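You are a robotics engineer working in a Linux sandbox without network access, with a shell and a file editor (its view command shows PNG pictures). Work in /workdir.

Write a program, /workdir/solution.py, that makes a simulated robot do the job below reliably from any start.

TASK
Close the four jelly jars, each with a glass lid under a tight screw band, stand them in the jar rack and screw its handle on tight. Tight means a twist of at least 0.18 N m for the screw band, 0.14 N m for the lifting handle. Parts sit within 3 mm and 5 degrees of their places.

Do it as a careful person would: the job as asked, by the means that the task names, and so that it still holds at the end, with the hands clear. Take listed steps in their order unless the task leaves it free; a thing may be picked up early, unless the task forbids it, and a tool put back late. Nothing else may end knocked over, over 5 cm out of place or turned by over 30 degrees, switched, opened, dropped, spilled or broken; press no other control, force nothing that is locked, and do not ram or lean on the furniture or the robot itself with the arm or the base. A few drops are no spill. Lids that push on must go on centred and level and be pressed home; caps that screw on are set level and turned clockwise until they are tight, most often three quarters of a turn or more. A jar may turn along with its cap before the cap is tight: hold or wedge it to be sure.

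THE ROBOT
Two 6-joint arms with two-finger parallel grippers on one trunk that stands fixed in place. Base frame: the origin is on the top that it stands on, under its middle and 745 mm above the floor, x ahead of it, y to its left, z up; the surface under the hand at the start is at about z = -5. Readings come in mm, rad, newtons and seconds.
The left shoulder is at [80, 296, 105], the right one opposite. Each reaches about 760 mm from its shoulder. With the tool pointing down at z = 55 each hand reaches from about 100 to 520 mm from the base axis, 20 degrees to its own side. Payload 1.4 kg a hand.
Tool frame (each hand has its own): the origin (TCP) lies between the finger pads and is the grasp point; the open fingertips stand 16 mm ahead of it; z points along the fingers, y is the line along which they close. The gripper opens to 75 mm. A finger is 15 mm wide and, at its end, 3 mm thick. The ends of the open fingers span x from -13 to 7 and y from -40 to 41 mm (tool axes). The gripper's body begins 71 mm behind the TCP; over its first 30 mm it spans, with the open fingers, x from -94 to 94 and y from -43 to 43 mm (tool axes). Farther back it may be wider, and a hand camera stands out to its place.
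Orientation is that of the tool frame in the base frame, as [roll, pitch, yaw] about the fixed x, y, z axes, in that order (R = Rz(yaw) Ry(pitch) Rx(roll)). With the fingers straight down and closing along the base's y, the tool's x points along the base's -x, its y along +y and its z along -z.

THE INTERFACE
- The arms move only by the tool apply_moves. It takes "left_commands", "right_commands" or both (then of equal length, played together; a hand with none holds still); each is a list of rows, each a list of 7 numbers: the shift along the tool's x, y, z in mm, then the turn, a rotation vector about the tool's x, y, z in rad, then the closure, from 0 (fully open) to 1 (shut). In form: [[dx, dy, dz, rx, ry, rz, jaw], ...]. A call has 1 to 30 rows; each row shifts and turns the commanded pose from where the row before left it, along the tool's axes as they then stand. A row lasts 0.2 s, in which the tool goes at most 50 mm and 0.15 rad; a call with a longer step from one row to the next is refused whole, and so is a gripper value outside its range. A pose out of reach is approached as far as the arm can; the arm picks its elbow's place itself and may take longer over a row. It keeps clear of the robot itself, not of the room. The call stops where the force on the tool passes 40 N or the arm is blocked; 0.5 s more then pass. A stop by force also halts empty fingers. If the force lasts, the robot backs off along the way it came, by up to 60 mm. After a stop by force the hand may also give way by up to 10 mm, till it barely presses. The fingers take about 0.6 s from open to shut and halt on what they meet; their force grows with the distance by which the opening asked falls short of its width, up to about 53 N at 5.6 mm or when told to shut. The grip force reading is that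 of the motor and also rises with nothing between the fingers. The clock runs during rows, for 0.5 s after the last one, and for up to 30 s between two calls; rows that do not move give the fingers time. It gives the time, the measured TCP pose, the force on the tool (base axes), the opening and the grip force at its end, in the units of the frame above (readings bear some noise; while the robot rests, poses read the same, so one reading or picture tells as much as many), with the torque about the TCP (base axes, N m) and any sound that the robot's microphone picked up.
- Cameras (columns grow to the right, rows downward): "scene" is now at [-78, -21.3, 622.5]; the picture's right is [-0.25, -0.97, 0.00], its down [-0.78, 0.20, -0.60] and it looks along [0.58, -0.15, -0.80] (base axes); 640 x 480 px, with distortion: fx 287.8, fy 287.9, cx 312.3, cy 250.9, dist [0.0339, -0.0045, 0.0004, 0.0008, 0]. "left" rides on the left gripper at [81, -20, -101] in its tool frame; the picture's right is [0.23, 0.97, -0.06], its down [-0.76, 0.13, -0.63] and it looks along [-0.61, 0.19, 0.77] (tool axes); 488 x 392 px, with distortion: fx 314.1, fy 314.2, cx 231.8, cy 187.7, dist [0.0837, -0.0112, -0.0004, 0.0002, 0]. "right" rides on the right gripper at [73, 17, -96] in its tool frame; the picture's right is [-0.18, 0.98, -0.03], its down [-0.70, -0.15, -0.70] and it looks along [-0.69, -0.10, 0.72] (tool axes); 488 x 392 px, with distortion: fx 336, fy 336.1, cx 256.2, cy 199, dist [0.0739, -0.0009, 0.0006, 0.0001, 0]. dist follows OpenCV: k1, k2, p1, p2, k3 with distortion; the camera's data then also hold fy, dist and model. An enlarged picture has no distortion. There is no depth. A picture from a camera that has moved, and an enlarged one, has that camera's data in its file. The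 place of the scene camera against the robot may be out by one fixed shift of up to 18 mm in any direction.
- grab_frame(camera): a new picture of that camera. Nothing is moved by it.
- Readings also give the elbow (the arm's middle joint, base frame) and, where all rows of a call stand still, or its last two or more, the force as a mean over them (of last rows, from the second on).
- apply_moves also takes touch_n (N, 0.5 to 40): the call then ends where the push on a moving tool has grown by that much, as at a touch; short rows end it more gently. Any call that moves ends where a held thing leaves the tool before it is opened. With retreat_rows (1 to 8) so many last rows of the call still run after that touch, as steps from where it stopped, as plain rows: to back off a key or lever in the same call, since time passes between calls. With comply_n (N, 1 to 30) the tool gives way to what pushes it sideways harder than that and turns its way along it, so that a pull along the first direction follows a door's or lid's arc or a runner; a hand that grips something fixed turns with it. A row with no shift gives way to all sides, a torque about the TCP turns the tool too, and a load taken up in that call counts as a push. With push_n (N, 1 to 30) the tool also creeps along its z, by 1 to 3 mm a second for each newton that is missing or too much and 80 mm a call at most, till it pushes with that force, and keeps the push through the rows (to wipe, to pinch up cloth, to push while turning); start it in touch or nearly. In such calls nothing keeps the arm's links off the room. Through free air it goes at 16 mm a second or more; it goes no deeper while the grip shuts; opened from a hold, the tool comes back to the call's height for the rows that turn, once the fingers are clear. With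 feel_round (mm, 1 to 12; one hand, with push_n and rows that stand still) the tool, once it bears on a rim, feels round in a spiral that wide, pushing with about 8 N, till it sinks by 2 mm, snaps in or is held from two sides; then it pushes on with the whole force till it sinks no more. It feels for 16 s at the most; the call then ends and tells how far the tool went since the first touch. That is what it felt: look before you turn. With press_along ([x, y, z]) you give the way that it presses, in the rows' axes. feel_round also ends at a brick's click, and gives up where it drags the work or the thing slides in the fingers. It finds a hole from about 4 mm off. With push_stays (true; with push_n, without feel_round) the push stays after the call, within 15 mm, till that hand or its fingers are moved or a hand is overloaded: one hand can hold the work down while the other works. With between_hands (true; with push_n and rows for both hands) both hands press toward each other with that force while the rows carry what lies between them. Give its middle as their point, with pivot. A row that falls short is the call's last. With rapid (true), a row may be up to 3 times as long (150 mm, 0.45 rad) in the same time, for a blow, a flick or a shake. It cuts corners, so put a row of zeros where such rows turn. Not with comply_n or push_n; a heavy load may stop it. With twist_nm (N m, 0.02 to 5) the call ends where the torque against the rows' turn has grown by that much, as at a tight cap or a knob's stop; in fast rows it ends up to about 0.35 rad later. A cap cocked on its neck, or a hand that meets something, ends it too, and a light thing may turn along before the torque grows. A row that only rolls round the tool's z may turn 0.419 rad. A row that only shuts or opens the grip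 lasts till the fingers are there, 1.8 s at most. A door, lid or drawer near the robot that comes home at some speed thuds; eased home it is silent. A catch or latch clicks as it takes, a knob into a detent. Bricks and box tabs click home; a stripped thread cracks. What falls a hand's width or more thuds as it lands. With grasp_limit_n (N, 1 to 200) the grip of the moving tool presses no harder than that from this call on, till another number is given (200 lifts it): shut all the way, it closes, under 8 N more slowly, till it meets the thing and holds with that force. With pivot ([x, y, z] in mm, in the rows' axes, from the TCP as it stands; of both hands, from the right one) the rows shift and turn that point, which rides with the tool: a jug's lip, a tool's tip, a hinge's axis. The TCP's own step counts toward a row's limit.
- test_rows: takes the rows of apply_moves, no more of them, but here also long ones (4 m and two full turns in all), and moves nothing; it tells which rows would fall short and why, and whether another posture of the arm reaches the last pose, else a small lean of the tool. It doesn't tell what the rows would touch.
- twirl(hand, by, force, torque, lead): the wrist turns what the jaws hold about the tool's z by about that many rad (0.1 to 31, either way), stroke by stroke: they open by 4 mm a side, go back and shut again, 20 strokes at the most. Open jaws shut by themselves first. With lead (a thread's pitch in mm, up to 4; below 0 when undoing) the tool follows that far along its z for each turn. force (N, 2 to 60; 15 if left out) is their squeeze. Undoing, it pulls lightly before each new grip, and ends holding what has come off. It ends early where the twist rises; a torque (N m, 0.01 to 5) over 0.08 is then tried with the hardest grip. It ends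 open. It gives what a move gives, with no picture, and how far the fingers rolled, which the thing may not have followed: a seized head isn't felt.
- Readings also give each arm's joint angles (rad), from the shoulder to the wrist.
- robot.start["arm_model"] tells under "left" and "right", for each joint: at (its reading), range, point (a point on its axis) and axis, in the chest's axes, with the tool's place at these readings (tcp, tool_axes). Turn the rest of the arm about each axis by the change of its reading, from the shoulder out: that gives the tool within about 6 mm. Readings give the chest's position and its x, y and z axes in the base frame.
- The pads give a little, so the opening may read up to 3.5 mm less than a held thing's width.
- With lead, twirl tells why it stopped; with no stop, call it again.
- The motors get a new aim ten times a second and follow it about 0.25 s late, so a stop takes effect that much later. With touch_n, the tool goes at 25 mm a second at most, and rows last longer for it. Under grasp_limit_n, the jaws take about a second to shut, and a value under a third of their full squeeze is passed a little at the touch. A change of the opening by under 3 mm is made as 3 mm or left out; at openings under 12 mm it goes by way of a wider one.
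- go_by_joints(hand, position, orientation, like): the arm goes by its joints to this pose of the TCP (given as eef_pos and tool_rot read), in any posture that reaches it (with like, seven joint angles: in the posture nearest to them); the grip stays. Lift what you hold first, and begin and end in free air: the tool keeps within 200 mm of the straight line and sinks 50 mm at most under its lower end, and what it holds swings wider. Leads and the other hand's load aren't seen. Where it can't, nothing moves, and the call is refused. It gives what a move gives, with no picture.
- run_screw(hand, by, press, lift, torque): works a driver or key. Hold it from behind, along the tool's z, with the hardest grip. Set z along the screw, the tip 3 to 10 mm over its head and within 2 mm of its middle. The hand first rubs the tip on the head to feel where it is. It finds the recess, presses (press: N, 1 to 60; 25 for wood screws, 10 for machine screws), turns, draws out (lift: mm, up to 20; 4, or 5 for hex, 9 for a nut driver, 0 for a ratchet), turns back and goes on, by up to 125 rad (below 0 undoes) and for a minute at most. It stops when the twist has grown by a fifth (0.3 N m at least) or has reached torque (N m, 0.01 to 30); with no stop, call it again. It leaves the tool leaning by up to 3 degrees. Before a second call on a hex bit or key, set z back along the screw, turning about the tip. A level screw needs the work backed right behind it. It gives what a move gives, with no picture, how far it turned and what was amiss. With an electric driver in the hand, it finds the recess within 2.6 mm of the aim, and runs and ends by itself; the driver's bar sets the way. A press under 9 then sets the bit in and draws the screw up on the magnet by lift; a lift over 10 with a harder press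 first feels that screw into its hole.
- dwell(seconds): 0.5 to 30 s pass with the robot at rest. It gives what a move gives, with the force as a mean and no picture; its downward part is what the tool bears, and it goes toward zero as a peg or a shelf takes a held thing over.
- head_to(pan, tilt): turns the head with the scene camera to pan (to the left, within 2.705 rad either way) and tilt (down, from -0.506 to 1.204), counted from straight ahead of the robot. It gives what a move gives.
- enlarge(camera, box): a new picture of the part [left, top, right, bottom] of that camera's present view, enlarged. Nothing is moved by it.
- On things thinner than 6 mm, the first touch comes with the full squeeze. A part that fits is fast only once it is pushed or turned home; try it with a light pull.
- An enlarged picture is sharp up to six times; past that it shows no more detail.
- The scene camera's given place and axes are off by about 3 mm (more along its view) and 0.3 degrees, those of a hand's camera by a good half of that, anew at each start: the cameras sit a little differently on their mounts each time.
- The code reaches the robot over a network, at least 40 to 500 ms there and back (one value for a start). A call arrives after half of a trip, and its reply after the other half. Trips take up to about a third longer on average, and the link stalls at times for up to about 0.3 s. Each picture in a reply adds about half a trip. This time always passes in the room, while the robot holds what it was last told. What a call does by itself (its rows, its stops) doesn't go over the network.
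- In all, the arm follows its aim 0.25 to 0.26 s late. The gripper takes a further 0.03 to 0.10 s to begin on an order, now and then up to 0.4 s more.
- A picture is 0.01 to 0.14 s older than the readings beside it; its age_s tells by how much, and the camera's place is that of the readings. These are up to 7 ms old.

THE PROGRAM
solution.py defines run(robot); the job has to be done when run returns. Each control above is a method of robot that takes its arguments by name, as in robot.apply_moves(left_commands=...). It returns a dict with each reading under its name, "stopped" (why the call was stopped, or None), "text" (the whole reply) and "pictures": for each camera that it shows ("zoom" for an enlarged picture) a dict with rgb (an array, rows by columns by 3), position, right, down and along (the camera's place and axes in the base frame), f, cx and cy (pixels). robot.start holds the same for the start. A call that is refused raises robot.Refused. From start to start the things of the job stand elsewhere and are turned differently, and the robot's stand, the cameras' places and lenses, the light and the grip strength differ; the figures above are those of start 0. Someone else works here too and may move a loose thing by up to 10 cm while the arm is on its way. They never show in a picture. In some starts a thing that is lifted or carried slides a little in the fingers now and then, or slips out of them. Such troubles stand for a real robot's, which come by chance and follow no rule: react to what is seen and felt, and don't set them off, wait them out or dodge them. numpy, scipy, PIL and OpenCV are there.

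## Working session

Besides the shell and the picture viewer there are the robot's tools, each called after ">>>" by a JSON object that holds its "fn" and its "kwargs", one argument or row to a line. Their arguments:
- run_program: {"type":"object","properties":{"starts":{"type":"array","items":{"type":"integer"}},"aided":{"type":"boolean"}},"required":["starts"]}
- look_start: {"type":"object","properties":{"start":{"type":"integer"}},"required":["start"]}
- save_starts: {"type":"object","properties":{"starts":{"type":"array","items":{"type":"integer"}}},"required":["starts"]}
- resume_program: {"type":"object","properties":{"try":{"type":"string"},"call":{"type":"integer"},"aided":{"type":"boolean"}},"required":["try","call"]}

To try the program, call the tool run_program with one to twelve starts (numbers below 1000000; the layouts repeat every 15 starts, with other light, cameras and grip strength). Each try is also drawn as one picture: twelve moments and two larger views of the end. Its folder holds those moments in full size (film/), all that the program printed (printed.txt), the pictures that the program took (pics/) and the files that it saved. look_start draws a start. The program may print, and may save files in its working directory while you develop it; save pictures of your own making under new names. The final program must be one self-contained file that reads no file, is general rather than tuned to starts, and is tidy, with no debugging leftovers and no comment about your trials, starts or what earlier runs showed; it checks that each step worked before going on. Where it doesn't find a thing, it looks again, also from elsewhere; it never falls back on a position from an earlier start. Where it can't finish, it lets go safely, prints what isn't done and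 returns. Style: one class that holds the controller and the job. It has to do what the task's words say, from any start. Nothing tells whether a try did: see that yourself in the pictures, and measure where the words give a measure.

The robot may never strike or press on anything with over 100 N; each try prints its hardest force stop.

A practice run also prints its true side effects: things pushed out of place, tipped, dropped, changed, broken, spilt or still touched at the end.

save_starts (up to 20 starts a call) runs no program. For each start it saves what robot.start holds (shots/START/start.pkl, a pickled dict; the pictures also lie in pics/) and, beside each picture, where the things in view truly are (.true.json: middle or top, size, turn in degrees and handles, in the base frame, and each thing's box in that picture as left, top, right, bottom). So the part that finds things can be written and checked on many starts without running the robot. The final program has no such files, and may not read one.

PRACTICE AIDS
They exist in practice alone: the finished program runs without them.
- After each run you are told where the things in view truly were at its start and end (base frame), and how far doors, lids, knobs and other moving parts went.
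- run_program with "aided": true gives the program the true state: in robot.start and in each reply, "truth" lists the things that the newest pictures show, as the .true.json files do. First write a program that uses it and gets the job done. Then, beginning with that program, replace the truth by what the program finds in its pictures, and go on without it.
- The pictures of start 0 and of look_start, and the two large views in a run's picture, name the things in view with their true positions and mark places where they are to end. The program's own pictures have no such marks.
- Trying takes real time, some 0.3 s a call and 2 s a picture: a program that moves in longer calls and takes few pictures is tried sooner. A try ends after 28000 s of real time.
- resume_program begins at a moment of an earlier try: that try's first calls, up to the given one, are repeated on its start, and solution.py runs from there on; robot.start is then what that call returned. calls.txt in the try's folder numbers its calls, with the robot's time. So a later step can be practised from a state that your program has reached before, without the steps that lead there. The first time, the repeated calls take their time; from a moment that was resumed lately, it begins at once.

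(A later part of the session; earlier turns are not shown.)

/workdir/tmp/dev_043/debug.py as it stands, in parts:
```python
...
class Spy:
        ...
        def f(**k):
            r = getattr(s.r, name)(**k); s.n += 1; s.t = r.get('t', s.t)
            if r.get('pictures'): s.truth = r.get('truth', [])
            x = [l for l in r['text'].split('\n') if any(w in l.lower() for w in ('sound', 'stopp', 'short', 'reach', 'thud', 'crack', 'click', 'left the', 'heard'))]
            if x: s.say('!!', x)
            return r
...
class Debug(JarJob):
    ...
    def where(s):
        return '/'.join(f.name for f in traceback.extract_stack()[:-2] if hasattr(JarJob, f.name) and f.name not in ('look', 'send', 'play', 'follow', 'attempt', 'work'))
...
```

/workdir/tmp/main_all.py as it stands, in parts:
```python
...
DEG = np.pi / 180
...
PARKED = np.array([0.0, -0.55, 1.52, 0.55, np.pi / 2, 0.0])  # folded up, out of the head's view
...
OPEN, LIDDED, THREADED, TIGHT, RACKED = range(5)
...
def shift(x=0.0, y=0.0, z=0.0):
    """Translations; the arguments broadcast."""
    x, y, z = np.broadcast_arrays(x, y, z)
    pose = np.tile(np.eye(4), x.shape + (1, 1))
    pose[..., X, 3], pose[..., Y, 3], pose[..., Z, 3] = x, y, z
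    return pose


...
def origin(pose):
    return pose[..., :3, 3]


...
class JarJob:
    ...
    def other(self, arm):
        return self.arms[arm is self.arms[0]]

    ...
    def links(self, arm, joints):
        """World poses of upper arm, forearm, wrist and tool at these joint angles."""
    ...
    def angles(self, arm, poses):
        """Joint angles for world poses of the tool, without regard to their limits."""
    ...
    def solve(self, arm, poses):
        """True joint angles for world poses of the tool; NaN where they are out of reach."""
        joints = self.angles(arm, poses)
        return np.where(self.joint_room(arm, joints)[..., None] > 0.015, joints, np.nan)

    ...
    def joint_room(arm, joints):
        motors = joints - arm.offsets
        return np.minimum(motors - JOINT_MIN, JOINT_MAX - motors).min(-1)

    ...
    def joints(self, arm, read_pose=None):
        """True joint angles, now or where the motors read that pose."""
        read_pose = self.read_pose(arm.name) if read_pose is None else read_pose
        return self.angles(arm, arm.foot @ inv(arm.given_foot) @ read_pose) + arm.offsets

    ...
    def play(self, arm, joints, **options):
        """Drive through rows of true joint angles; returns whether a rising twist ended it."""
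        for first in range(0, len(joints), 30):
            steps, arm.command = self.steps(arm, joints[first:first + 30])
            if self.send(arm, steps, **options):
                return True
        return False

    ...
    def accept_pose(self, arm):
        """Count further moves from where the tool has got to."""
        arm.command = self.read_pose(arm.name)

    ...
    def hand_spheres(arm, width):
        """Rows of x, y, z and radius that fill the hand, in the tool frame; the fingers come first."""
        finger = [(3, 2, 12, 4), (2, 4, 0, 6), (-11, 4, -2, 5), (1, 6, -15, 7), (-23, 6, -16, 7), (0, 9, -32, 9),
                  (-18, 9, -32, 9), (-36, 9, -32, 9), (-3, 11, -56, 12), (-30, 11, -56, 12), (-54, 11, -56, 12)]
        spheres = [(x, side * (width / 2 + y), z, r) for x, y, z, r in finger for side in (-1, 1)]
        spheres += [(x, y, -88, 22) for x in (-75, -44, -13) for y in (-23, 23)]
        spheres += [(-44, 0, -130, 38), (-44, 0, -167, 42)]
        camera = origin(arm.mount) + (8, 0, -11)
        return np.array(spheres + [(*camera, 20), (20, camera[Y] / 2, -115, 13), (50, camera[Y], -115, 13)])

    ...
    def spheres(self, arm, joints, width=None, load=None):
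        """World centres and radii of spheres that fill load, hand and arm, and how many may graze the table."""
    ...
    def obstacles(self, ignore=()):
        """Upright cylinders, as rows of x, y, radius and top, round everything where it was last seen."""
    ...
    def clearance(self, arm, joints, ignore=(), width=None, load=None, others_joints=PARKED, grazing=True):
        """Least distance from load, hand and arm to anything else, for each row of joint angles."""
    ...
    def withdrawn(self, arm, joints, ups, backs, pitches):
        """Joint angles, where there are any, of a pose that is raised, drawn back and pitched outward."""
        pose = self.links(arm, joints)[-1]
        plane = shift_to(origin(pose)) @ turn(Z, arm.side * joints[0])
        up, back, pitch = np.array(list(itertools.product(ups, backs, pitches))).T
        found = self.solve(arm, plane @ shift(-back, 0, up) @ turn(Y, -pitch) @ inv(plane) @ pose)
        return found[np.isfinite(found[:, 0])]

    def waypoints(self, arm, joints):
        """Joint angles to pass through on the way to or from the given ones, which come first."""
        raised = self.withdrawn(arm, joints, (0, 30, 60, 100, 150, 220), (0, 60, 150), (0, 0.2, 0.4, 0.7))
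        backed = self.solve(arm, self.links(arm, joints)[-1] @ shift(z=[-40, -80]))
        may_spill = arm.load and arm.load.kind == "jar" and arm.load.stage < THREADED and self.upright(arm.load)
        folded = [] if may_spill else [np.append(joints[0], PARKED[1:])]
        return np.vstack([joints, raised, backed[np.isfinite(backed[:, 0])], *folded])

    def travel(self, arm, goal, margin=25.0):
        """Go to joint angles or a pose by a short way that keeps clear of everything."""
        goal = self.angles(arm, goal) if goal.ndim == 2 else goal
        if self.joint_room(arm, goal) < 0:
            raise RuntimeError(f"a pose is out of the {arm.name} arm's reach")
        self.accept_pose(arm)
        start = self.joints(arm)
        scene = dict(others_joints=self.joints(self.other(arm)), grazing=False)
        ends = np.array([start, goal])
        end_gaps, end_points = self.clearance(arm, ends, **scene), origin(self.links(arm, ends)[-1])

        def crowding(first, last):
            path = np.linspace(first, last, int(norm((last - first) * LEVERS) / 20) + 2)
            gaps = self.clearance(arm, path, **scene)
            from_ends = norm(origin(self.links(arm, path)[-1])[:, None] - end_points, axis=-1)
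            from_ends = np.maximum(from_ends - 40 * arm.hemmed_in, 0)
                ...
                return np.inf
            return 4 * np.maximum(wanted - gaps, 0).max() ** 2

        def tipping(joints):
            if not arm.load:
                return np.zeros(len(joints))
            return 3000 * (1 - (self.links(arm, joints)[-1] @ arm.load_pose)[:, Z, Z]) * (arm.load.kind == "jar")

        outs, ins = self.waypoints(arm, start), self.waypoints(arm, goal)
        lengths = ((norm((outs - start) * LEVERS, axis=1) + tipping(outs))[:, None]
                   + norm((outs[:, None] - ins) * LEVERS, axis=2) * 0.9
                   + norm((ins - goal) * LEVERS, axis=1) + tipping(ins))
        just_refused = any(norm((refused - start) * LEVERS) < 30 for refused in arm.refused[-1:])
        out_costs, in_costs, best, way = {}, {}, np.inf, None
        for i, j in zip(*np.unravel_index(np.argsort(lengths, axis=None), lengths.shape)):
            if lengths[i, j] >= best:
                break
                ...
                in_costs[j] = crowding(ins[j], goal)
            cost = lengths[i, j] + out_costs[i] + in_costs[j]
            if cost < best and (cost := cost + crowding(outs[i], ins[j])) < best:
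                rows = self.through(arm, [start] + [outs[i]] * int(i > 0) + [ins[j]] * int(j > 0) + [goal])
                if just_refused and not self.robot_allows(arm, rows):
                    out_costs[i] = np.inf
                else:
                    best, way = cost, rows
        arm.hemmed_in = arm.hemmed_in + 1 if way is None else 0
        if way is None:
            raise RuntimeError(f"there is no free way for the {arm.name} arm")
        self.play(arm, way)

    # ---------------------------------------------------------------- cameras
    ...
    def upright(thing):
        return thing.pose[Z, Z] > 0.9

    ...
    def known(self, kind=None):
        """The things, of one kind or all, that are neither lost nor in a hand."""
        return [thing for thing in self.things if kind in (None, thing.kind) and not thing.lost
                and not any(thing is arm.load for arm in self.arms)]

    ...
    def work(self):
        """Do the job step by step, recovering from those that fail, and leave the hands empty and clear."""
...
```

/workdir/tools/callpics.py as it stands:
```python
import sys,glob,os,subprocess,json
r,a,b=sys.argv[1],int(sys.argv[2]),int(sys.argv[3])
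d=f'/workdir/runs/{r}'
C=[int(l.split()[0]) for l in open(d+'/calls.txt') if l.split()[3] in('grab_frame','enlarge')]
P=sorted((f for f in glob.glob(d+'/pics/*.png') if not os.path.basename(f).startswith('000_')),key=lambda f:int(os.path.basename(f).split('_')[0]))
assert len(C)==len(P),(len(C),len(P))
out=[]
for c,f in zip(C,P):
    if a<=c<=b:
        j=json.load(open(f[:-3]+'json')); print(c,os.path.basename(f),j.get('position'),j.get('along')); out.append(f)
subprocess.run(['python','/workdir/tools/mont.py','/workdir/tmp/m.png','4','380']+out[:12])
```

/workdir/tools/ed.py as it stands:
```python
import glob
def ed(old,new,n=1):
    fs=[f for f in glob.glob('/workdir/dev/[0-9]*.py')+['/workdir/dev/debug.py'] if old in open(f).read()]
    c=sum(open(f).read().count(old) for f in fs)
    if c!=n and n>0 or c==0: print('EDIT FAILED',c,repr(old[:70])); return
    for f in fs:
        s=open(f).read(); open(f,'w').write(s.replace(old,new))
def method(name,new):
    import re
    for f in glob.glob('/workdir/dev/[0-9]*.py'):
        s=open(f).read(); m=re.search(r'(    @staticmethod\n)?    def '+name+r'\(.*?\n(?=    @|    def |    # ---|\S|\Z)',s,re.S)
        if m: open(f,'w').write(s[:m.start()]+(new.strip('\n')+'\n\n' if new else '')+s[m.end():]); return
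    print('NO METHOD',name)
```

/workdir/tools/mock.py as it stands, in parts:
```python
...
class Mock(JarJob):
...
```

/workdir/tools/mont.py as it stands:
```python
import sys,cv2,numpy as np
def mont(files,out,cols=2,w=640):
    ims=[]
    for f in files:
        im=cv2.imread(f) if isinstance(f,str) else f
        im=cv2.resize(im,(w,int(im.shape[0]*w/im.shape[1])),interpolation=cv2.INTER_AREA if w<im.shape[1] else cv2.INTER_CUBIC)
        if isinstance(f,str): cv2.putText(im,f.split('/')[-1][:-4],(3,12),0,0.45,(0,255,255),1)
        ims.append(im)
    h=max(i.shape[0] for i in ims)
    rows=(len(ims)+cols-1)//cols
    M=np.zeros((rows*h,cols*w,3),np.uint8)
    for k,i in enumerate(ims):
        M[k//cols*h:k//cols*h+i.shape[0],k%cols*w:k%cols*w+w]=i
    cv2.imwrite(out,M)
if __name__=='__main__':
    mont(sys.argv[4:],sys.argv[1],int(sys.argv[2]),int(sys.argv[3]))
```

View /workdir/tmp/m.png

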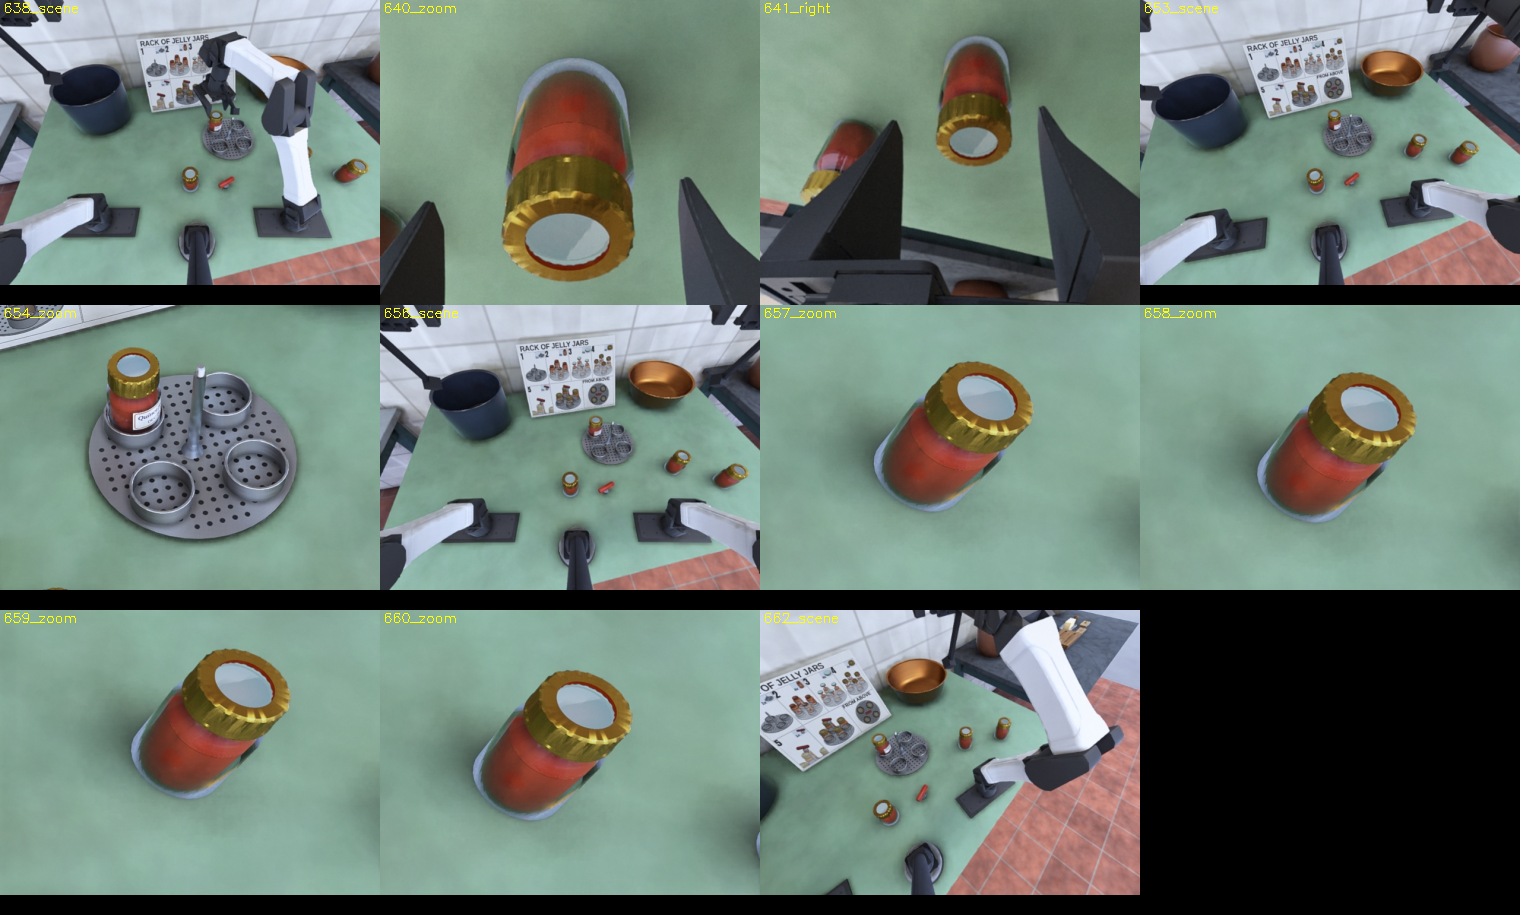

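```bash
cd /workdir && cat tools/mock.py tools/mockall.sh; grep -h "SETBACK" runs/03[3-9]*/log.txt runs/042*/log.txt | sed 's/^\[[0-9 ]*\] SETBACK //' | grep -i "free way\|out of\|no room\|too near" | cut -c1-170 | sort | uniq -c | sort -rn
```

```text
"""kinematic dry run of the whole job over the saved layouts (no physics, no pictures)"""
from fence import *
LAY=pickle.load(open('/workdir/tmp/layouts.pkl','rb'))
RUN={0:30,1:31,2:32,3:33,4:34,5:35,6:51,14:44,7:37,8:38,9:39,10:40,11:41,12:42,13:43}
class Mock(JarJob):
    def __init__(s,k):
        st=pickle.load(open(f'/workdir/shots/{k}/start.pkl','rb')); super().__init__(SimpleNamespace(start=st,Refused=KeyError)); s.rows=0; s.calls=0; s.log=[]; s.hi=[]
        o=setup(f'01[456]_start{RUN[k]}')[1]; [setattr(s,a,getattr(o,a)) for a in ('rack','clutter','on_table','searchable')]
        s.things=[]
        for x in LAY[k]:
            if kindof(x) in COUNTS:
                t=s.new_thing(kindof(x)); P=turn(Z,(x['yaw']+90)*DEG)@RESTS[t.kind][0]; t.pose=shift(*(x['centre']-origin(P@shift(z=t.height/2)))[:2])@P; t.lost=False; s.things.append(t)
        r=np.random.default_rng(k+100*int(os.environ.get('SEED',0))); s.random=r
        for t in s.known(): s.clutter=s.clutter[apart(s.clutter,s.middle(t))>75]
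        for a in s.arms: a.calibrated=True; a.offsets=r.normal(0,1,6)*np.array([.4,.4,.4,2.5,1.5,3])*DEG; a.command=s.links(a,PARKED-a.offsets)[-1]
    def read_pose(s,name): return [a for a in s.arms if a.name==name][0].command if hasattr(s,'arms') else super().read_pose(name)
    def send(s,arm,steps,**k):
        steps=np.array(steps); assert norm(steps[:,:3],axis=1).max()<=50 and norm(steps[:,3:],axis=1).max()<=.15,'long row'
        s.rows+=len(steps); s.calls+=1
        return False
    def set_fingers(s,arm,opening,force=200): arm.opening=opening; arm.width=opening or 55; s.calls+=1; s.rows+=5
    def grasp(s,arm,thing,*a,**k): arm.opening=0; arm.width=WIDTHS[thing.kind][0] if thing.kind!='handle' or not s.upright(thing) else 16
    def measure(s,arm,thing,guess,reach=12): return guess,1
    def tighten(s,*a): return s.random.random()<.6 or super().tighten(*a)
    def see_load(s,*a): return True
    def see_at_hand(s,arm,t,g): return g,1
    def see_rack(s,v,g,close=0): return g
    def take_stock(s,v): return True
    def turn_head(s,p): pass
    def look(s,arm=None,*a): return s.place_camera(s.lenses[arm.name if arm else 'scene'],arm)
    def fit(s,view,edges,guess,*a): return guess,1
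    def seat(s,arm,goal,jar=None): s.goal=goal; super().seat(arm,goal,jar)
    def set_down(s,arm,goal): s.goal=goal; super().set_down(arm,goal)
    def press(s,arm,*a,**k): s.straight(arm,s.goal@inv(arm.load_pose)); return s.goal
    def play(s,arm,rows,**k):
        if arm.load and arm.load.kind=='jar' and len(rows): P=s.links(arm,rows)[-1]@arm.load_pose; s.hi.append((P[:,Z,3].max(),np.arccos(min(P[:,Z,Z].min(),1))/DEG*(arm.load.stage<THREADED)))
        return super().play(arm,rows,**k)
    def plan_carry(s,*a,**k):
        p=super().plan_carry(*a,**k)
        if p: s.log.append(f"{p.arm.name[0].upper()}{p.thing.kind[0]}{'' if 'rim' in k else '>'}{np.arccos(-p.grip[Z,Z])/DEG:.0f}:{p.cost:.0f}")
        return p
    def plan_meeting(s,arm):
        m,h=super().plan_meeting(arm); s.log.append(f'M{origin(m).astype(int)}{np.arccos(m[Z,Z])/DEG:.0f}'); return m,h
    def plan_stroke(s,h):
        a,g,w=super().plan_stroke(h); s.log.append(f'{a.name[0]}S{w/DEG:.0f}/{np.arccos(-g[Z,Z])/DEG:.0f}'); return a,g,w
if __name__=='__main__':
  import traceback
  for k in eval(sys.argv[1]):
    j=Mock(k); t=time.time()
    try:
        for i in range(55):
            if not j.undone(): break
            j.next_step()
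    except RuntimeError as e: j.log.append(f"ERR {e} {[f.name for f in traceback.extract_tb(e.__traceback__)][1:]}")
    print(k,*j.log,f'| sim {j.rows*.2+j.calls*.9:.0f}s cpu {time.time()-t:.0f}s jar z/tilt',np.max(j.hi+[(0,0)],0).round(),flush=True)
cd /workdir/tools; export OMP_NUM_THREADS=1 OPENBLAS_NUM_THREADS=1; (python mock.py 'range(0,7)' > ../tmp/o1 2>&1 &  python mock.py "range(7,${1:-14})" > ../tmp/o2 2>&1; wait); tail -qn 20 ../tmp/o1 ../tmp/o2
      6 there is no free way for the right arm ['recover', 'clear_hands', 'park', 'travel']
      6 the left arm came too near the robot ['recover', 'clear_hands', 'park', 'travel', 'follow', 'play', 'play', 'send', 'send']
      4 there is no free way for the right arm ['clear_hands', 'park', 'travel']
      3 the right arm came too near the robot ['next_step', 'next_step', 'stand_up', 'relocate', 'pick', 'take_hold', 'settle', 'straight', 'follow', 'play', 'play', 'send', 'sen
      2 there is no free way for the right arm ['next_step', 'next_step', 'search', 'travel']
      2 the left arm came too near the robot ['clear_hands', 'park', 'travel', 'follow', 'play', 'play', 'send', 'send']
      2 a pose is out of the right arm's reach ['next_step', 'next_step', 'screw_handle', 'take_hold', 'travel']
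      1 there is no room for a jar ['next_step', 'next_step', 'close_jar', 'put_band', 'tighten_band', 'put_aside']
      1 there is no free way for the right arm ['next_step', 'next_step', 'search', 'park', 'travel']
      1 there is no free way for the right arm ['next_step', 'next_step', 'close_jar', 'put_band', 'seat', 'aim', 'locate', 'travel']
      1 there is no free way for the right arm ['next_step', 'next_step', 'close_jar', 'put_band', 'bring', 'relocate', 'set_down', 'travel']
      1 there is no free way for the left arm ['next_step', 'next_step', 'stand_up', 'relocate', 'set_down', 'travel']
      1 there is no free way for the left arm ['next_step', 'next_step', 'stand_up', 'relocate', 'make_room', 'carry', 'set_down', 'travel']
      1 there is no free way for the left arm ['next_step', 'next_step', 'close_jar', 'put_band', 'tighten_band', 'travel']
      1 the right arm came too near the robot ['next_step', 'next_step', 'stand_up', 'relocate', 'carry', 'set_down', 'let_go', 'let_go', 'straight', 'follow', 'play', 'play', 's
      1 the right arm came too near the robot ['next_step', 'next_step', 'stand_up', 'relocate', 'carry', 'pick', 'take_hold', 'travel', 'play', 'send', 'send']
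      1 the right arm came too near the robot ['next_step', 'next_step', 'stand_up', 'relocate', 'carry', 'pick', 'take_hold', 'locate', 'travel', 'play', 'send', 'send']
      1 the right arm came too near the robot ['next_step', 'next_step', 'close_jar', 'relocate', 'pick', 'take_hold', 'settle', 'straight', 'follow', 'play', 'play', 'send', 'se
      1 the left arm came too near the robot ['next_step', 'next_step', 'stand_up', 'relocate', 'pick', 'take_hold', 'settle', 'straight', 'follow', 'play', 'play', 'send', 'send
      1 the left arm came too near the robot ['next_step', 'next_step', 'stand_up', 'relocate', 'carry', 'set_down', 'travel', 'follow', 'play', 'play', 'send', 'send']
      1 the left arm came too near the robot ['next_step', 'next_step', 'stand_up', 'relocate', 'carry', 'set_down', 'let_go', 'let_go', 'straight', 'follow', 'play', 'play', 'se
      1 the left arm came too near the robot ['next_step', 'next_step', 'stand_up', 'relocate', 'carry', 'pick', 'take_hold', 'settle', 'straight', 'follow', 'play', 'play', 'sen
      1 the left arm came too near the robot ['next_step', 'next_step', 'close_jar', 'put_lid', 'pick', 'take_hold', 'settle', 'straight', 'play', 'send', 'send']
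      1 a straight move is out of the left arm's reach ['next_step', 'next_step', 'close_jar', 'put_band', 'tighten_band', 'lift', 'straight']
      1 a straight move is out of the left arm's reach ['next_step', 'next_step', 'close_jar', 'put_band', 'tighten_band', 'lift', 'lift', 'straight']
      1 a pose is out of the right arm's reach ['next_step', 'next_step', 'stand_up', 'relocate', 'pick', 'take_hold', 'travel']
      1 a pose is out of the left arm's reach ['next_step', 'next_step', 'stand_up', 'relocate', 'pick', 'take_hold', 'travel']
```

```bash
cd /workdir/tools && python - <<'E'
from ed import *
ed('''(-18, 9, -32, 9), (-36, 9, -32, 9), (-3, 11, -56, 12), (-30, 11, -56, 12), (-54, 11, -56, 12)]
''','''(-18, 9, -32, 9), (-36, 9, -32, 9), (-3, 11, -56, 12), (-30, 11, -56, 12), (-54, 11, -56, 12),
                  (-80, 11, -66, 14)]
''')
E
cat > mockway.py <<'E'
"""mock with setbacks recovered; dumps the state at planning setbacks"""
from mock import *
import traceback
class W(Mock):
    def travel(s,arm,goal,margin=25.):
        try: super().travel(arm,goal,margin)
        except RuntimeError as e:
            s.nf=getattr(s,'nf',0)+1
            d={k:v for k,v in vars(s).items() if k not in('robot',)}
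            pickle.dump((d,arm.name,goal,margin,str(e)),open(f"/workdir/tmp/way_{os.environ.get('SEED',0)}_{s.k}_{s.nf}.pkl",'wb')); raise
    def follow_rack(s): return False
    def note(s,e): s.log.append(f"\n   ERR {e} {[f.name for f in traceback.extract_tb(e.__traceback__)][2:]}")
if __name__=='__main__':
  for k in eval(sys.argv[1]):
    j=W(k); j.k=k; t=time.time(); j.work()
    print(k,*[l for l in j.log if 'ERR' in l or len(sys.argv)>2],f'| sim {j.rows*.2+j.calls*.9:.0f}s cpu {time.time()-t:.0f}s',flush=True)
E
rm -f ../tmp/way_*; export OMP_NUM_THREADS=1 OPENBLAS_NUM_THREADS=1; (SEED=0 timeout 570 python mockway.py 'range(0,8)' v > ../tmp/o1 2>&1 & SEED=0 timeout 570 python mockway.py 'range(8,15)' v > ../tmp/o2 2>&1; wait); grep -hv "^Four" ../tmp/o1 ../tmp/o2 | sed 's/M\[[^]]*\]/M/g'
```

```text
0 Rl10:0 Rb0:3 M18 Lj>15:6 Rl5:0 Rb0:1 M22 Rj>40:11 Lj>5:9 Rl5:0 Rb0:1 M25 Rl5:0 Rb0:2 M26 Lh>68:11 Rj30:3 Rj20:2 Lj20:1 Rj10:0 Rh25:2 rS70/45 rS90/45 | sim 691s cpu 23s
1 Rl0:0 Rb0:1 M23 Rj>10:6 Rj>40:12 Lj>15:10 Rl0:0 Rb0:1 M13 Rl0:0 Rb0:1 M22 Rl10:2 Rb0:7 M19 Lh>114:17 Rh>68:8 Rj15:1 Rj15:1 Rj5:0 Rj5:0 Rh20:2 rS70/35 | sim 673s cpu 35s
2 Lj>40:11 Rl0:1 Lb0:3 M17 Lj>10:11 Rl15:1 Rb0:1 M33 Ll20:2 Lb0:3 M21 Lj>40:14 Ll>35:9 Ll15:1 Lb0:6 M30 Lh>68:13 Lj10:0 Lj10:0 Lj5:0 Lj5:0 Lh20:1 lS70/40 | sim 728s cpu 30s
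3 Rj>20:7 Rj>20:9 Rj>20:12 Lj>0:9 Rl0:0 Rb0:1 M31 Rl5:0 Rb0:1 M20 Rl5:0 Rb0:1 M30 Rl5:1 Rb>10:11 Rb0:2 M22 Rh>129:24 Rh>64:15 Rj0:0 Rj0:0 Rj0:0 Rj5:0 Rh5:0 rS200/0 rS160/0 | sim 814s cpu 45s
4 Rl5:0 Rb0:1 M28 Rj>15:6 Lj>5:8 Rl5:0 Rb0:1 M30 Lj>5:8 Rl20:1 Rb0:1 M25 Rl0:2 Rb0:1 M18 Lh>59:15 Rj5:0 Rj5:0 Rj0:0 Rj5:0 Rh15:1 rS70/30 rS90/30 rS90/30 | sim 784s cpu 28s
5 Rl0:0 Rb0:1 M19 Rj>5:6 Rj>25:9 Rj>20:9 Rl0:0 Rb0:2 M25 Rl10:0 Rb0:12 M17 Rl0:0 Rb>45:28 Rb0:2 M15 Rh>69:18 Rh>59:20 Rj0:0 Rj0:0 Rj0:0 Rj0:1 Rh25:2 rS200/0 | sim 726s cpu 46s
6 Ll0:0 Lb0:1 M20 Ll10:0 Lb0:1 M16 Lj>10:7 Ll5:0 Lb0:2 M19 Lj>20:9 Ll5:0 Lb0:5 M24 Lh>69:18 Lh>59:13 Lj0:0 Lj0:0 Lj0:0 Lj0:0 Lh15:1 lS50/25 | sim 667s cpu 65s
7 Ll5:0 Lb0:4 M14 Lj>10:6 Ll5:0 Lb0:1 M36 Lj>50:14 Rl5:5 Rb0:4 M30 Lj>10:7 Rl10:13 Lb>20:4 Rb0:1 M24 Lh>59:5 Lj5:0 Lj5:0 Lj5:0 Lj5:0 Lh15:1 lS70/30 | sim 718s cpu 26s
Traceback (most recent call last):
  File "/workdir/tools/mockway.py", line 2, in <module>
    from mock import *
  File "/workdir/tools/mock.py", line 2, in <module>
    from fence import *
  File "/workdir/tools/fence.py", line 1, in <module>
    from off import *
  File "/workdir/tools/off.py", line 10, in <module>
    if os.path.exists('/workdir/tmp/m.png'): os.remove('/workdir/tmp/m.png')
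                                             ~~~~~~~~~^^^^^^^^^^^^^^^^^^^^^^
FileNotFoundError: [Errno 2] No such file or directory: '/workdir/tmp/m.png'
```

```bash
cd /workdir/tools && export OMP_NUM_THREADS=1 OPENBLAS_NUM_THREADS=1; ( (SEED=0 python mockway.py 'range(8,15)' v > ../tmp/o2 2>&1; for s in 1 2; do SEED=$s python mockway.py 'range(15)' > ../tmp/w$s 2>&1; done) & (for s in 3 4 5; do SEED=$s python mockway.py 'range(15)' > ../tmp/w$s 2>&1; done); wait); grep -hv "^Four" ../tmp/o2 | sed 's/M\[[^]]*\]/M/g'; for s in 1 2 3 4 5; do echo seed $s; grep -v "^Four" ../tmp/w$s | grep -v "^[0-9]* | sim"; done
```

```text
Still running in the background as job /tmp/bash_jobs.1000/dce401f68e41 (pid 13600).
```

```bash
sleep 120; cat /tmp/bash_jobs.1000/dce401f68e41/stdout; cd /workdir/tmp; wc -l w? ; ls way_*
```

```text
  48 w1
  38 w2
  30 w3
  30 w4
  28 w5
 174 total
way_2_13_1.pkl
way_2_13_2.pkl
way_2_13_3.pkl
way_2_13_4.pkl
way_2_13_5.pkl
way_2_13_6.pkl
way_2_13_7.pkl
```

```bash
sleep 45; cat /tmp/bash_jobs.1000/dce401f68e41/stdout | cut -c1-260
```

```text
8 Ll0:0 Lb0:1 M17 Lj>0:3 Ll25:4 Lb0:1 M21 Ll25:7 Lb0:3 M18 Lj>5:6 Rl5:10 Rb0:1 M22 Lh>59:13 Lj35:4 Lj10:0 Lj5:0 Lj0:0 Lh15:1 lS50/20 lS90/20 lS90/20 | sim 717s cpu 36s
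9 Rl5:0 Rb0:3 M32 Rj>50:13 Lj>5:7 Rl5:0 Rb0:1 M28 Lj>5:8 Rl15:1 Rb0:3 M28 Rl25:14 Rb>30:10 Rb0:5 M27 Rh>114:45 Lh>99:27 Rh>63:16 Rj0:0 Rj0:0 Rj0:0 Rj15:5 Rh20:2 rS50/30 rS90/30 | sim 787s cpu 63s
10 Ll0:0 Lb0:1 M18 Ll20:1 Lb0:2 M22 Ll10:2 Lb0:7 M20 Lj>15:8 Ll25:2 Lb0:9 M16 Lh>99:21 Lh>59:11 Lj0:0 Lj0:0 Lj0:0 Lj5:1 Lh15:1 lS50/20 | sim 663s cpu 36s
11 Rl5:0 Rb0:1 M32 Rl10:0 Rb0:4 M31 Rj>20:9 Lj>5:9 Rl5:0 Rb0:2 M27 Rl0:6 Rb0:2 M17 Rh>51:21 Rj5:0 Rj5:0 Rj5:0 Rj10:1 Rh20:2 rS50/30 rS90/30 rS90/30 rS90/30 rS90/30 | sim 758s cpu 35s
12 Lj>5:4 Lj>40:11 Ll0:0 Lb0:1 M25 Ll15:3 Lb0:1 M13 Lj>20:7 Rl10:0 Lb0:1 M30 Ll10:7 Lb0:1 M19 Lh>84:16 Rh>68:6 Lj5:0 Lj5:0 Lj5:0 Lj5:0 Lh15:1 lS70/25 | sim 743s cpu 25s
13 Rl0:0 Rb0:1 M36 Lj>10:11 Rl5:0 Rb0:1 M14 Rj>25:10 Rj>0:9 Rl5:1 Rb0:1 M29 Rl20:1 Rb>45:14 Rb0:1 M19 Rh>59:11 Rj0:0 Rj0:0 Rj0:0 Rj0:1 Rh15:1 rS50/20 | sim 841s cpu 50s
14 Ll10:0 Lb>25:7 Lb0:8 M31 Lj>10:29 Rl0:0 Rb0:1 M38 Lj>15:9 Rl0:0 Rb0:1 M23 Lj>20:8 Rl0:1 Rb0:8 M44 
   ERR there is no room for a jar ['close_jar', 'put_band', 'tighten_band', 'put_aside'] Lh>68:8 Lj15:1 Rj5:0 Lj10:0 Lj5:0 Lh20:1 lS50/25 | sim 754s cpu 34s
seed 1
Traceback (most recent call last):
  File "/workdir/tools/mockway.py", line 15, in <module>
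    j=W(k); j.k=k; t=time.time(); j.work()
                                  ~~~~~~^^
  File "/workdir/tmp/main_all.py", line 1781, in work
    setbacks = 0 if ready and self.attempt(self.next_step) else setbacks + 1
                              ~~~~~~~~~~~~^^^^^^^^^^^^^^^^
  File "/workdir/tmp/main_all.py", line 1750, in attempt
    action()
    ~~~~~~^^
  File "/workdir/tmp/main_all.py", line 1700, in next_step
    self.search()
    ~~~~~~~~~~~^^
  File "/workdir/tmp/main_all.py", line 1013, in search
    table = self.table_map(views, "table")
  File "/workdir/tmp/main_all.py", line 829, in table_map
    shares, counts = np.sum([self.seen_share(view, self.colours(view)[colour], view.visible,
                                                   ~~~~~~~~~~~~^^^^^^
  File "/workdir/tmp/main_all.py", line 803, in colours
    logs = self.log_colours(view)
  File "/workdir/tmp/main_all.py", line 598, in log_colours
    return np.log(cv2.GaussianBlur(view.rgb.astype(np.float32), (0, 0), blur) + 8)
                                   ^^^^^^^^
AttributeError: 'NoneType' object has no attribute 'rgb'
seed 2
12 
   ERR a band doesn't get tight ['close_jar', 'put_band', 'tighten_band', 'turn_band'] | sim 1066s cpu 41s
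Not done: 1 jar(s) not in the rack, 1 handle not screwed on tight.
13 
   ERR there is no free way for the right arm ['rack_jar', 'seat', 'seat', 'aim', 'sight_rack', 'travel', 'travel'] 
   ERR there is no free way for the right arm ['rack_jar', 'seat', 'seat', 'aim', 'sight_rack', 'travel', 'travel'] 
   ERR there is no free way for the right arm ['rack_jar', 'seat', 'seat', 'aim', 'sight_rack', 'travel', 'travel'] 
   ERR there is no free way for the right arm ['rack_jar', 'seat', 'seat', 'aim', 'sight_rack', 'travel', 'travel'] 
   ERR there is no free way for the right arm ['rack_jar', 'seat', 'seat', 'aim', 'sight_rack', 'travel', 'travel'] 
   ERR there is no free way for the right arm ['rack_jar', 'seat', 'seat', 'aim', 'sight_rack', 'travel', 'travel'] 
   ERR there is no free way for the right arm ['rack_jar', 'seat', 'seat', 'travel', 'travel'] | sim 932s cpu 102s
seed 3
seed 4
seed 5
```

```bash
cd /workdir/tools && grep -c "^[0-9]" ../tmp/w1; cat > way.py <<'E'
from mock import *
def load(f):
    d,name,goal,margin,e=pickle.load(open(f,'rb')); j=Mock.__new__(Mock); vars(j).update(d); j.robot=SimpleNamespace(Refused=KeyError)
    return j,[a for a in j.arms if a.name==name][0],goal,margin
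def nearest(j,arm,q):
    c,r,_=j.spheres(arm,q); cy=j.obstacles()
    a=np.hypot(c[:,None,0]-cy[:,0],c[:,None,1]-cy[:,1])-cy[:,2]; b=c[:,None,2]-cy[:,3]
    g=np.where((a>0)&(b>0),np.hypot(a,b),np.maximum(a,b))-r[:,None]; i,k=np.unravel_index(g.argmin(),g.shape)
    return f'{g.min():.0f} sphere {i}/{len(r)} {c[i].round()} cyl {cy[k].round()}'
if __name__=='__main__':
  for f in sys.argv[1:]:
    j,arm,goal,margin=load(f); q1=j.angles(arm,goal) if goal.ndim==2 else goal; q0=j.joints(arm)
    print(f,'rack',origin(j.rack),[(t.kind,t.stage,origin(t.pose).round().tolist()) for t in j.known()])
    for q in(q0,q1):
        T=j.links(arm,q)[-1]; W=j.waypoints(arm,q); P=j.links(arm,W)[-1]
        print(' at',origin(T).round(),'tilt',round(np.arccos(-T[2,2])/DEG),q,nearest(j,arm,q),'waypoints',len(W),'max load z',(P@arm.load_pose)[:,2,3].max().round() if arm.load else '')
        g=[j.clearance(arm,np.linspace(q,w,20),grazing=False,others_joints=j.joints(j.other(arm))) for w in W]
        for p,x in zip(P,g):
            if x.min()>3: print('     ',(origin(p)-origin(T)).round(),round(np.arccos(-p[2,2])/DEG),x[::2].round())
E
python way.py ../tmp/way_2_13_1.pkl | awk 'NR<=3 || / at /{c=0} {c++} c<=22'
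```

```text
12
../tmp/way_2_13_1.pkl rack [ 256.45 -307.83    4.  ] [('jar', 4, [225.0, -246.0, 4.0]), ('jar', 4, [319.0, -276.0, 4.0]), ('jar', 4, [288.0, -370.0, 4.0]), ('handle', 0, [350.0, -470.0, 3.0])]/workdir/tools/way.py:16: RuntimeWarning: invalid value encountered in arccos
  print(' at',origin(T).round(),'tilt',round(np.arccos(-T[2,2])/DEG),q,nearest(j,arm,q),'waypoints',len(W),'max load z',(P@arm.load_pose)[:,2,3].max().round() if arm.load else '')
Traceback (most recent call last):
  File "/workdir/tools/way.py", line 16, in <module>
    print(' at',origin(T).round(),'tilt',round(np.arccos(-T[2,2])/DEG),q,nearest(j,arm,q),'waypoints',len(W),'max load z',(P@arm.load_pose)[:,2,3].max().round() if arm.load else '')
                                         ~~~~~^^^^^^^^^^^^^^^^^^^^^^^^
ValueError: cannot convert float NaN to integer
```

```bash
cd /workdir/tools && sed -i 's/np.arccos(-T\[2,2\])/np.arccos(-.999999*T[2,2])/; s/np.arccos(-p\[2,2\])/np.arccos(-.999999*p[2,2])/' way.py; python way.py ../tmp/way_2_13_1.pkl | awk 'NR<=3 || / at /{c=0} {c++} c<=26'
```

```text
../tmp/way_2_13_1.pkl rack [ 256.45 -307.83    4.  ] [('jar', 4, [225.0, -246.0, 4.0]), ('jar', 4, [319.0, -276.0, 4.0]), ('jar', 4, [288.0, -370.0, 4.0]), ('handle', 0, [350.0, -470.0, 3.0])]
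 at [170.  10. 103.] tilt 0 [1.15 0.35 1.49 1.29 1.57 0.63] 64 sphere 50/62 [ 94. -22. 208.] cyl [-22.   0.  34. 320.] waypoints 52 max load z 491.0
      [0. 0. 0.] 0 [18. 18. 18. 18. 18. 18. 18. 18. 18. 18.]
      [ 0. -0.  0.] 0 [18. 18. 18. 18. 18. 18. 18. 18. 18. 18.]
      [-0.  0.  0.] 11 [18. 18. 17. 17. 17. 17. 16. 16. 16. 16.]
      [-0.  0.  0.] 23 [18. 17. 17. 16. 16. 16. 16. 16. 17. 17.]
      [0. 0. 0.] 40 [18. 16. 15. 14. 14. 15. 16. 18. 20. 23.]
      [-24. -55.   0.] 0 [18. 19. 19. 19. 20. 20. 20. 19. 19. 18.]
      [-24. -55.   0.] 11 [18. 19. 20. 21. 21. 21. 21. 20. 19. 17.]
      [-24. -55.   0.] 23 [18. 20. 21. 22. 23. 23. 23. 22. 20. 19.]
      [-24. -55.  -0.] 40 [18. 21. 23. 25. 26. 27. 28. 27. 27. 25.]
      [ -61. -137.    0.] 0 [18. 22. 25. 27. 29. 29. 28. 26. 24. 20.]
      [ -61. -137.   -0.] 11 [18. 25. 29. 33. 35. 35. 33. 30. 26. 20.]
      [ -61. -137.    0.] 23 [18. 27. 34. 39. 40. 40. 40. 36. 30. 22.]
      [ -61. -137.    0.] 40 [18. 32. 38. 42. 42. 41. 41. 38. 28. 21.]
      [ 0.  0. 30.] 0 [18. 21. 24. 27. 31. 34. 37. 38. 38. 38.]
      [-0. -0. 30.] 11 [18. 21. 24. 27. 29. 32. 35. 37. 37. 37.]
      [-0.  0. 30.] 23 [18. 20. 23. 26. 29. 32. 35. 36. 36. 37.]
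      [ 0. -0. 30.] 40 [18. 19. 22. 24. 28. 31. 36. 37. 37. 38.]
      [-24. -55.  30.] 0 [18. 22. 25. 29. 32. 36. 37. 37. 38. 39.]
      [-24. -55.  30.] 11 [18. 23. 27. 30. 34. 37. 38. 39. 41. 42.]
      [-24. -55.  30.] 23 [18. 23. 28. 32. 36. 38. 40. 42. 44. 44.]
      [-24. -55.  30.] 40 [18. 24. 30. 35. 38. 40. 43. 46. 49. 49.]
      [ -61. -137.   30.] 0 [18. 25. 32. 37. 40. 40. 41. 42. 44. 35.]
      [ -61. -137.   30.] 11 [18. 28. 36. 38. 40. 40. 41. 42. 43. 42.]
      [ -61. -137.   30.] 23 [18. 30. 37. 39. 42. 42. 42. 43. 44. 39.]
      [ -61. -137.   30.] 40 [18. 34. 38. 42. 44. 45. 45. 45. 34. 24.]
      [-0. -0. 60.] 11 [18. 24. 30. 36. 37. 37. 37. 37. 37. 37.]
 at [ 194. -340.  131.] tilt 0 [-0.1  -0.38  2.11  1.41  1.57 -0.63] 18 sphere 6/62 [ 202. -326.   59.] cyl [ 256. -308.  110.   28.] waypoints 14 max load z 491.0
      [0. 0. 0.] 0 [18. 18. 18. 18. 18. 18. 18. 18. 18. 18.]
      [ 0.  0. -0.] 0 [18. 18. 18. 18. 18. 18. 18. 18. 18. 18.]
      [-0.  0. -0.] 11 [18. 18. 17. 17. 17. 17. 16. 16. 16. 16.]
      [ 0. -0. -0.] 23 [18. 17. 17. 16. 16. 16. 16. 16. 17. 15.]
      [-0.  0. 30.] 11 [18. 21. 24. 26. 28. 28. 28. 27. 26. 25.]
      [ 0. -0. 30.] 23 [18. 20. 23. 25. 26. 23. 21. 19. 17. 15.]
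      [ 0.  0. 30.] 40 [18. 20. 22. 24. 20. 16. 12.  9.  7.  5.]
      [ 0. -0. 60.] 23 [18. 23. 29. 27. 24. 21. 19. 17. 16. 15.]
      [ 0.  0. 60.] 40 [18. 22. 26. 21. 16. 13. 10.  8.  6.  5.]
      [  0.   0. 100.] 40 [18. 26. 23. 17. 13.  9.  7.  9. 18. 27.]
      [  0.   0. 150.] 40 [18. 27. 19. 12.  8.  9. 21. 35. 47. 46.]
```

```bash
cd /workdir/tools && python - <<'E'
from ed import *
method('waypoints','''
    def waypoints(self, arm, joints, swing):
        """Joint angles to pass through on the way to or from the given ones, which come first.
        The others are swung about the arm's foot by up to that angle."""
        raised = self.withdrawn(arm, joints, (0, 30, 60, 100, 150, 220), (0, 60, 150), (0, 0.2, 0.4, 0.7))
        backed = self.solve(arm, self.links(arm, joints)[-1] @ shift(z=[-40, -80]))
        may_spill = arm.load and arm.load.kind == "jar" and arm.load.stage < THREADED and self.upright(arm.load)
        folded = [] if may_spill else [np.append(joints[0], PARKED[1:])]
        found = np.vstack([raised, backed[np.isfinite(backed[:, 0])], *folded])
        found[:, 0] += self.random.uniform(-swing, swing, len(found))
        return np.vstack([joints, found[self.joint_room(arm, found) > 0]])
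''')
ed('''    def travel(self, arm, goal, margin=25.0):
        """Go to joint angles or a pose by a short way that keeps clear of everything."""
        goal = self.angles(arm, goal) if goal.ndim == 2 else goal
        if self.joint_room(arm, goal) < 0:
            raise RuntimeError(f"a pose is out of the {arm.name} arm's reach")
        self.accept_pose(arm)
        start = self.joints(arm)
''','''    def find_way(self, arm, goal, margin, swing):
        """Rows along a short way to joint angles that keeps clear of everything, or None."""
        start = self.joints(arm)
''')
ed("self.waypoints(arm, start), self.waypoints(arm, goal)","self.waypoints(arm, start, swing), self.waypoints(arm, goal, swing)")
ed('''        arm.hemmed_in = arm.hemmed_in + 1 if way is None else 0
        if way is None:
            raise RuntimeError(f"there is no free way for the {arm.name} arm")
        self.play(arm, way)
''','''        return way

    def travel(self, arm, goal, margin=25.0):
        """Go to joint angles or a pose, if need be by a detour and with a narrower margin."""
        goal = self.angles(arm, goal) if goal.ndim == 2 else goal
        if self.joint_room(arm, goal) < 0:
            raise RuntimeError(f"a pose is out of the {arm.name} arm's reach")
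        self.accept_pose(arm)
        for share, swing in ((1, 0), (1, 0.5), (1, 1), (0.8, 0.5), (0.8, 1), (0.6, 0.3)):
            way = self.find_way(arm, goal, share * margin, swing)
            if way is not None:
                arm.hemmed_in = 0
                self.play(arm, way)
                return
        arm.hemmed_in += 1
        raise RuntimeError(f"there is no free way for the {arm.name} arm")
''')
E
cat > way2.py <<'E'
from way import *
for f in sys.argv[1:]:
  for seed in range(3):
    j,arm,goal,margin=load(f); arm.hemmed_in=0; j.random=np.random.default_rng(seed); q1=j.angles(arm,goal) if goal.ndim==2 else goal; t=time.time()
    for share, swing in ((1, 0), (1, 0.5), (1, 1), (0.8, 0.5), (0.8, 1), (0.6, 0.3)):
        w=j.find_way(arm,q1,share*margin,swing)
        if w is not None: break
    print(f[-12:],seed,share,swing,None if w is None else (len(w),j.clearance(arm,w,grazing=False).min().round(),(j.links(arm,w)[-1]@arm.load_pose)[:,2,3].max().round()),f'{time.time()-t:.1f}s')
E
python way2.py ../tmp/way_2_13_*.pkl
```

```text
y_2_13_1.pkl 0 1 0.5 (30, np.float64(17.0), np.float64(165.0)) 7.1s
y_2_13_1.pkl 1 1 0.5 (28, np.float64(18.0), np.float64(215.0)) 7.5s
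y_2_13_1.pkl 2 1 1 (36, np.float64(18.0), np.float64(175.0)) 9.2s
y_2_13_2.pkl 0 1 0.5 (30, np.float64(18.0), np.float64(166.0)) 6.5s
y_2_13_2.pkl 1 1 0.5 (28, np.float64(18.0), np.float64(215.0)) 6.6s
y_2_13_2.pkl 2 1 1 (37, np.float64(18.0), np.float64(175.0)) 7.9s
y_2_13_3.pkl 0 1 0.5 (32, np.float64(17.0), np.float64(166.0)) 6.5s
y_2_13_3.pkl 1 1 0.5 (30, np.float64(18.0), np.float64(215.0)) 7.3s
y_2_13_3.pkl 2 1 1 (39, np.float64(18.0), np.float64(175.0)) 8.2s
y_2_13_4.pkl 0 1 0.5 (28, np.float64(18.0), np.float64(179.0)) 7.3s
y_2_13_4.pkl 1 1 0.5 (26, np.float64(18.0), np.float64(215.0)) 6.8s
y_2_13_4.pkl 2 1 1 (35, np.float64(18.0), np.float64(175.0)) 7.9s
y_2_13_5.pkl 0 1 0.5 (32, np.float64(17.0), np.float64(166.0)) 6.8s
y_2_13_5.pkl 1 1 0.5 (30, np.float64(18.0), np.float64(215.0)) 7.1s
y_2_13_5.pkl 2 1 1 (39, np.float64(18.0), np.float64(175.0)) 8.8s
y_2_13_6.pkl 0 1 0.5 (36, np.float64(17.0), np.float64(165.0)) 7.7s
y_2_13_6.pkl 1 1 0.5 (34, np.float64(18.0), np.float64(215.0)) 7.1s
y_2_13_6.pkl 2 1 1 (45, np.float64(18.0), np.float64(134.0)) 8.6s
y_2_13_7.pkl 0 1 0.5 (28, np.float64(6.0), np.float64(166.0)) 0.8s
y_2_13_7.pkl 1 1 1 (31, np.float64(6.0), np.float64(166.0)) 1.1s
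y_2_13_7.pkl 2 1 0.5 (24, np.float64(6.0), np.float64(166.0)) 0.6s
```

```bash
cd /workdir && python tools/callpics.py 043_start124 520 552
```

```text
522 563_zoom.png [256.7, -452.1, 183.7] [0.564, -0.6346, -0.5284]
523 564_right.png [256.7, -452.1, 183.7] [0.564, -0.6345, -0.5284]
524 565_zoom.png [256.7, -452.1, 183.7] [0.564, -0.6345, -0.5284]
528 569_zoom.png [212.4, -495.4, 165.0] [0.5585, -0.6391, -0.5289]
531 572_zoom.png [255.3, -452.7, 184.4] [0.5669, -0.6343, -0.5256]
532 573_right.png [256.0, -452.3, 184.3] [0.5644, -0.6368, -0.5254]
533 574_zoom.png [256.0, -452.3, 184.3] [0.5645, -0.6367, -0.5253]
540 581_zoom.png [213.5, -494.7, 165.4] [0.5586, -0.6387, -0.5293]
543 584_zoom.png [255.6, -452.5, 183.2] [0.5671, -0.6322, -0.528]
544 585_right.png [255.5, -452.5, 183.2] [0.5671, -0.6321, -0.528]
545 586_zoom.png [255.5, -452.5, 183.2] [0.5671, -0.6321, -0.528]
551 592_zoom.png [213.3, -493.0, 165.2] [0.5609, -0.6394, -0.5259]
```

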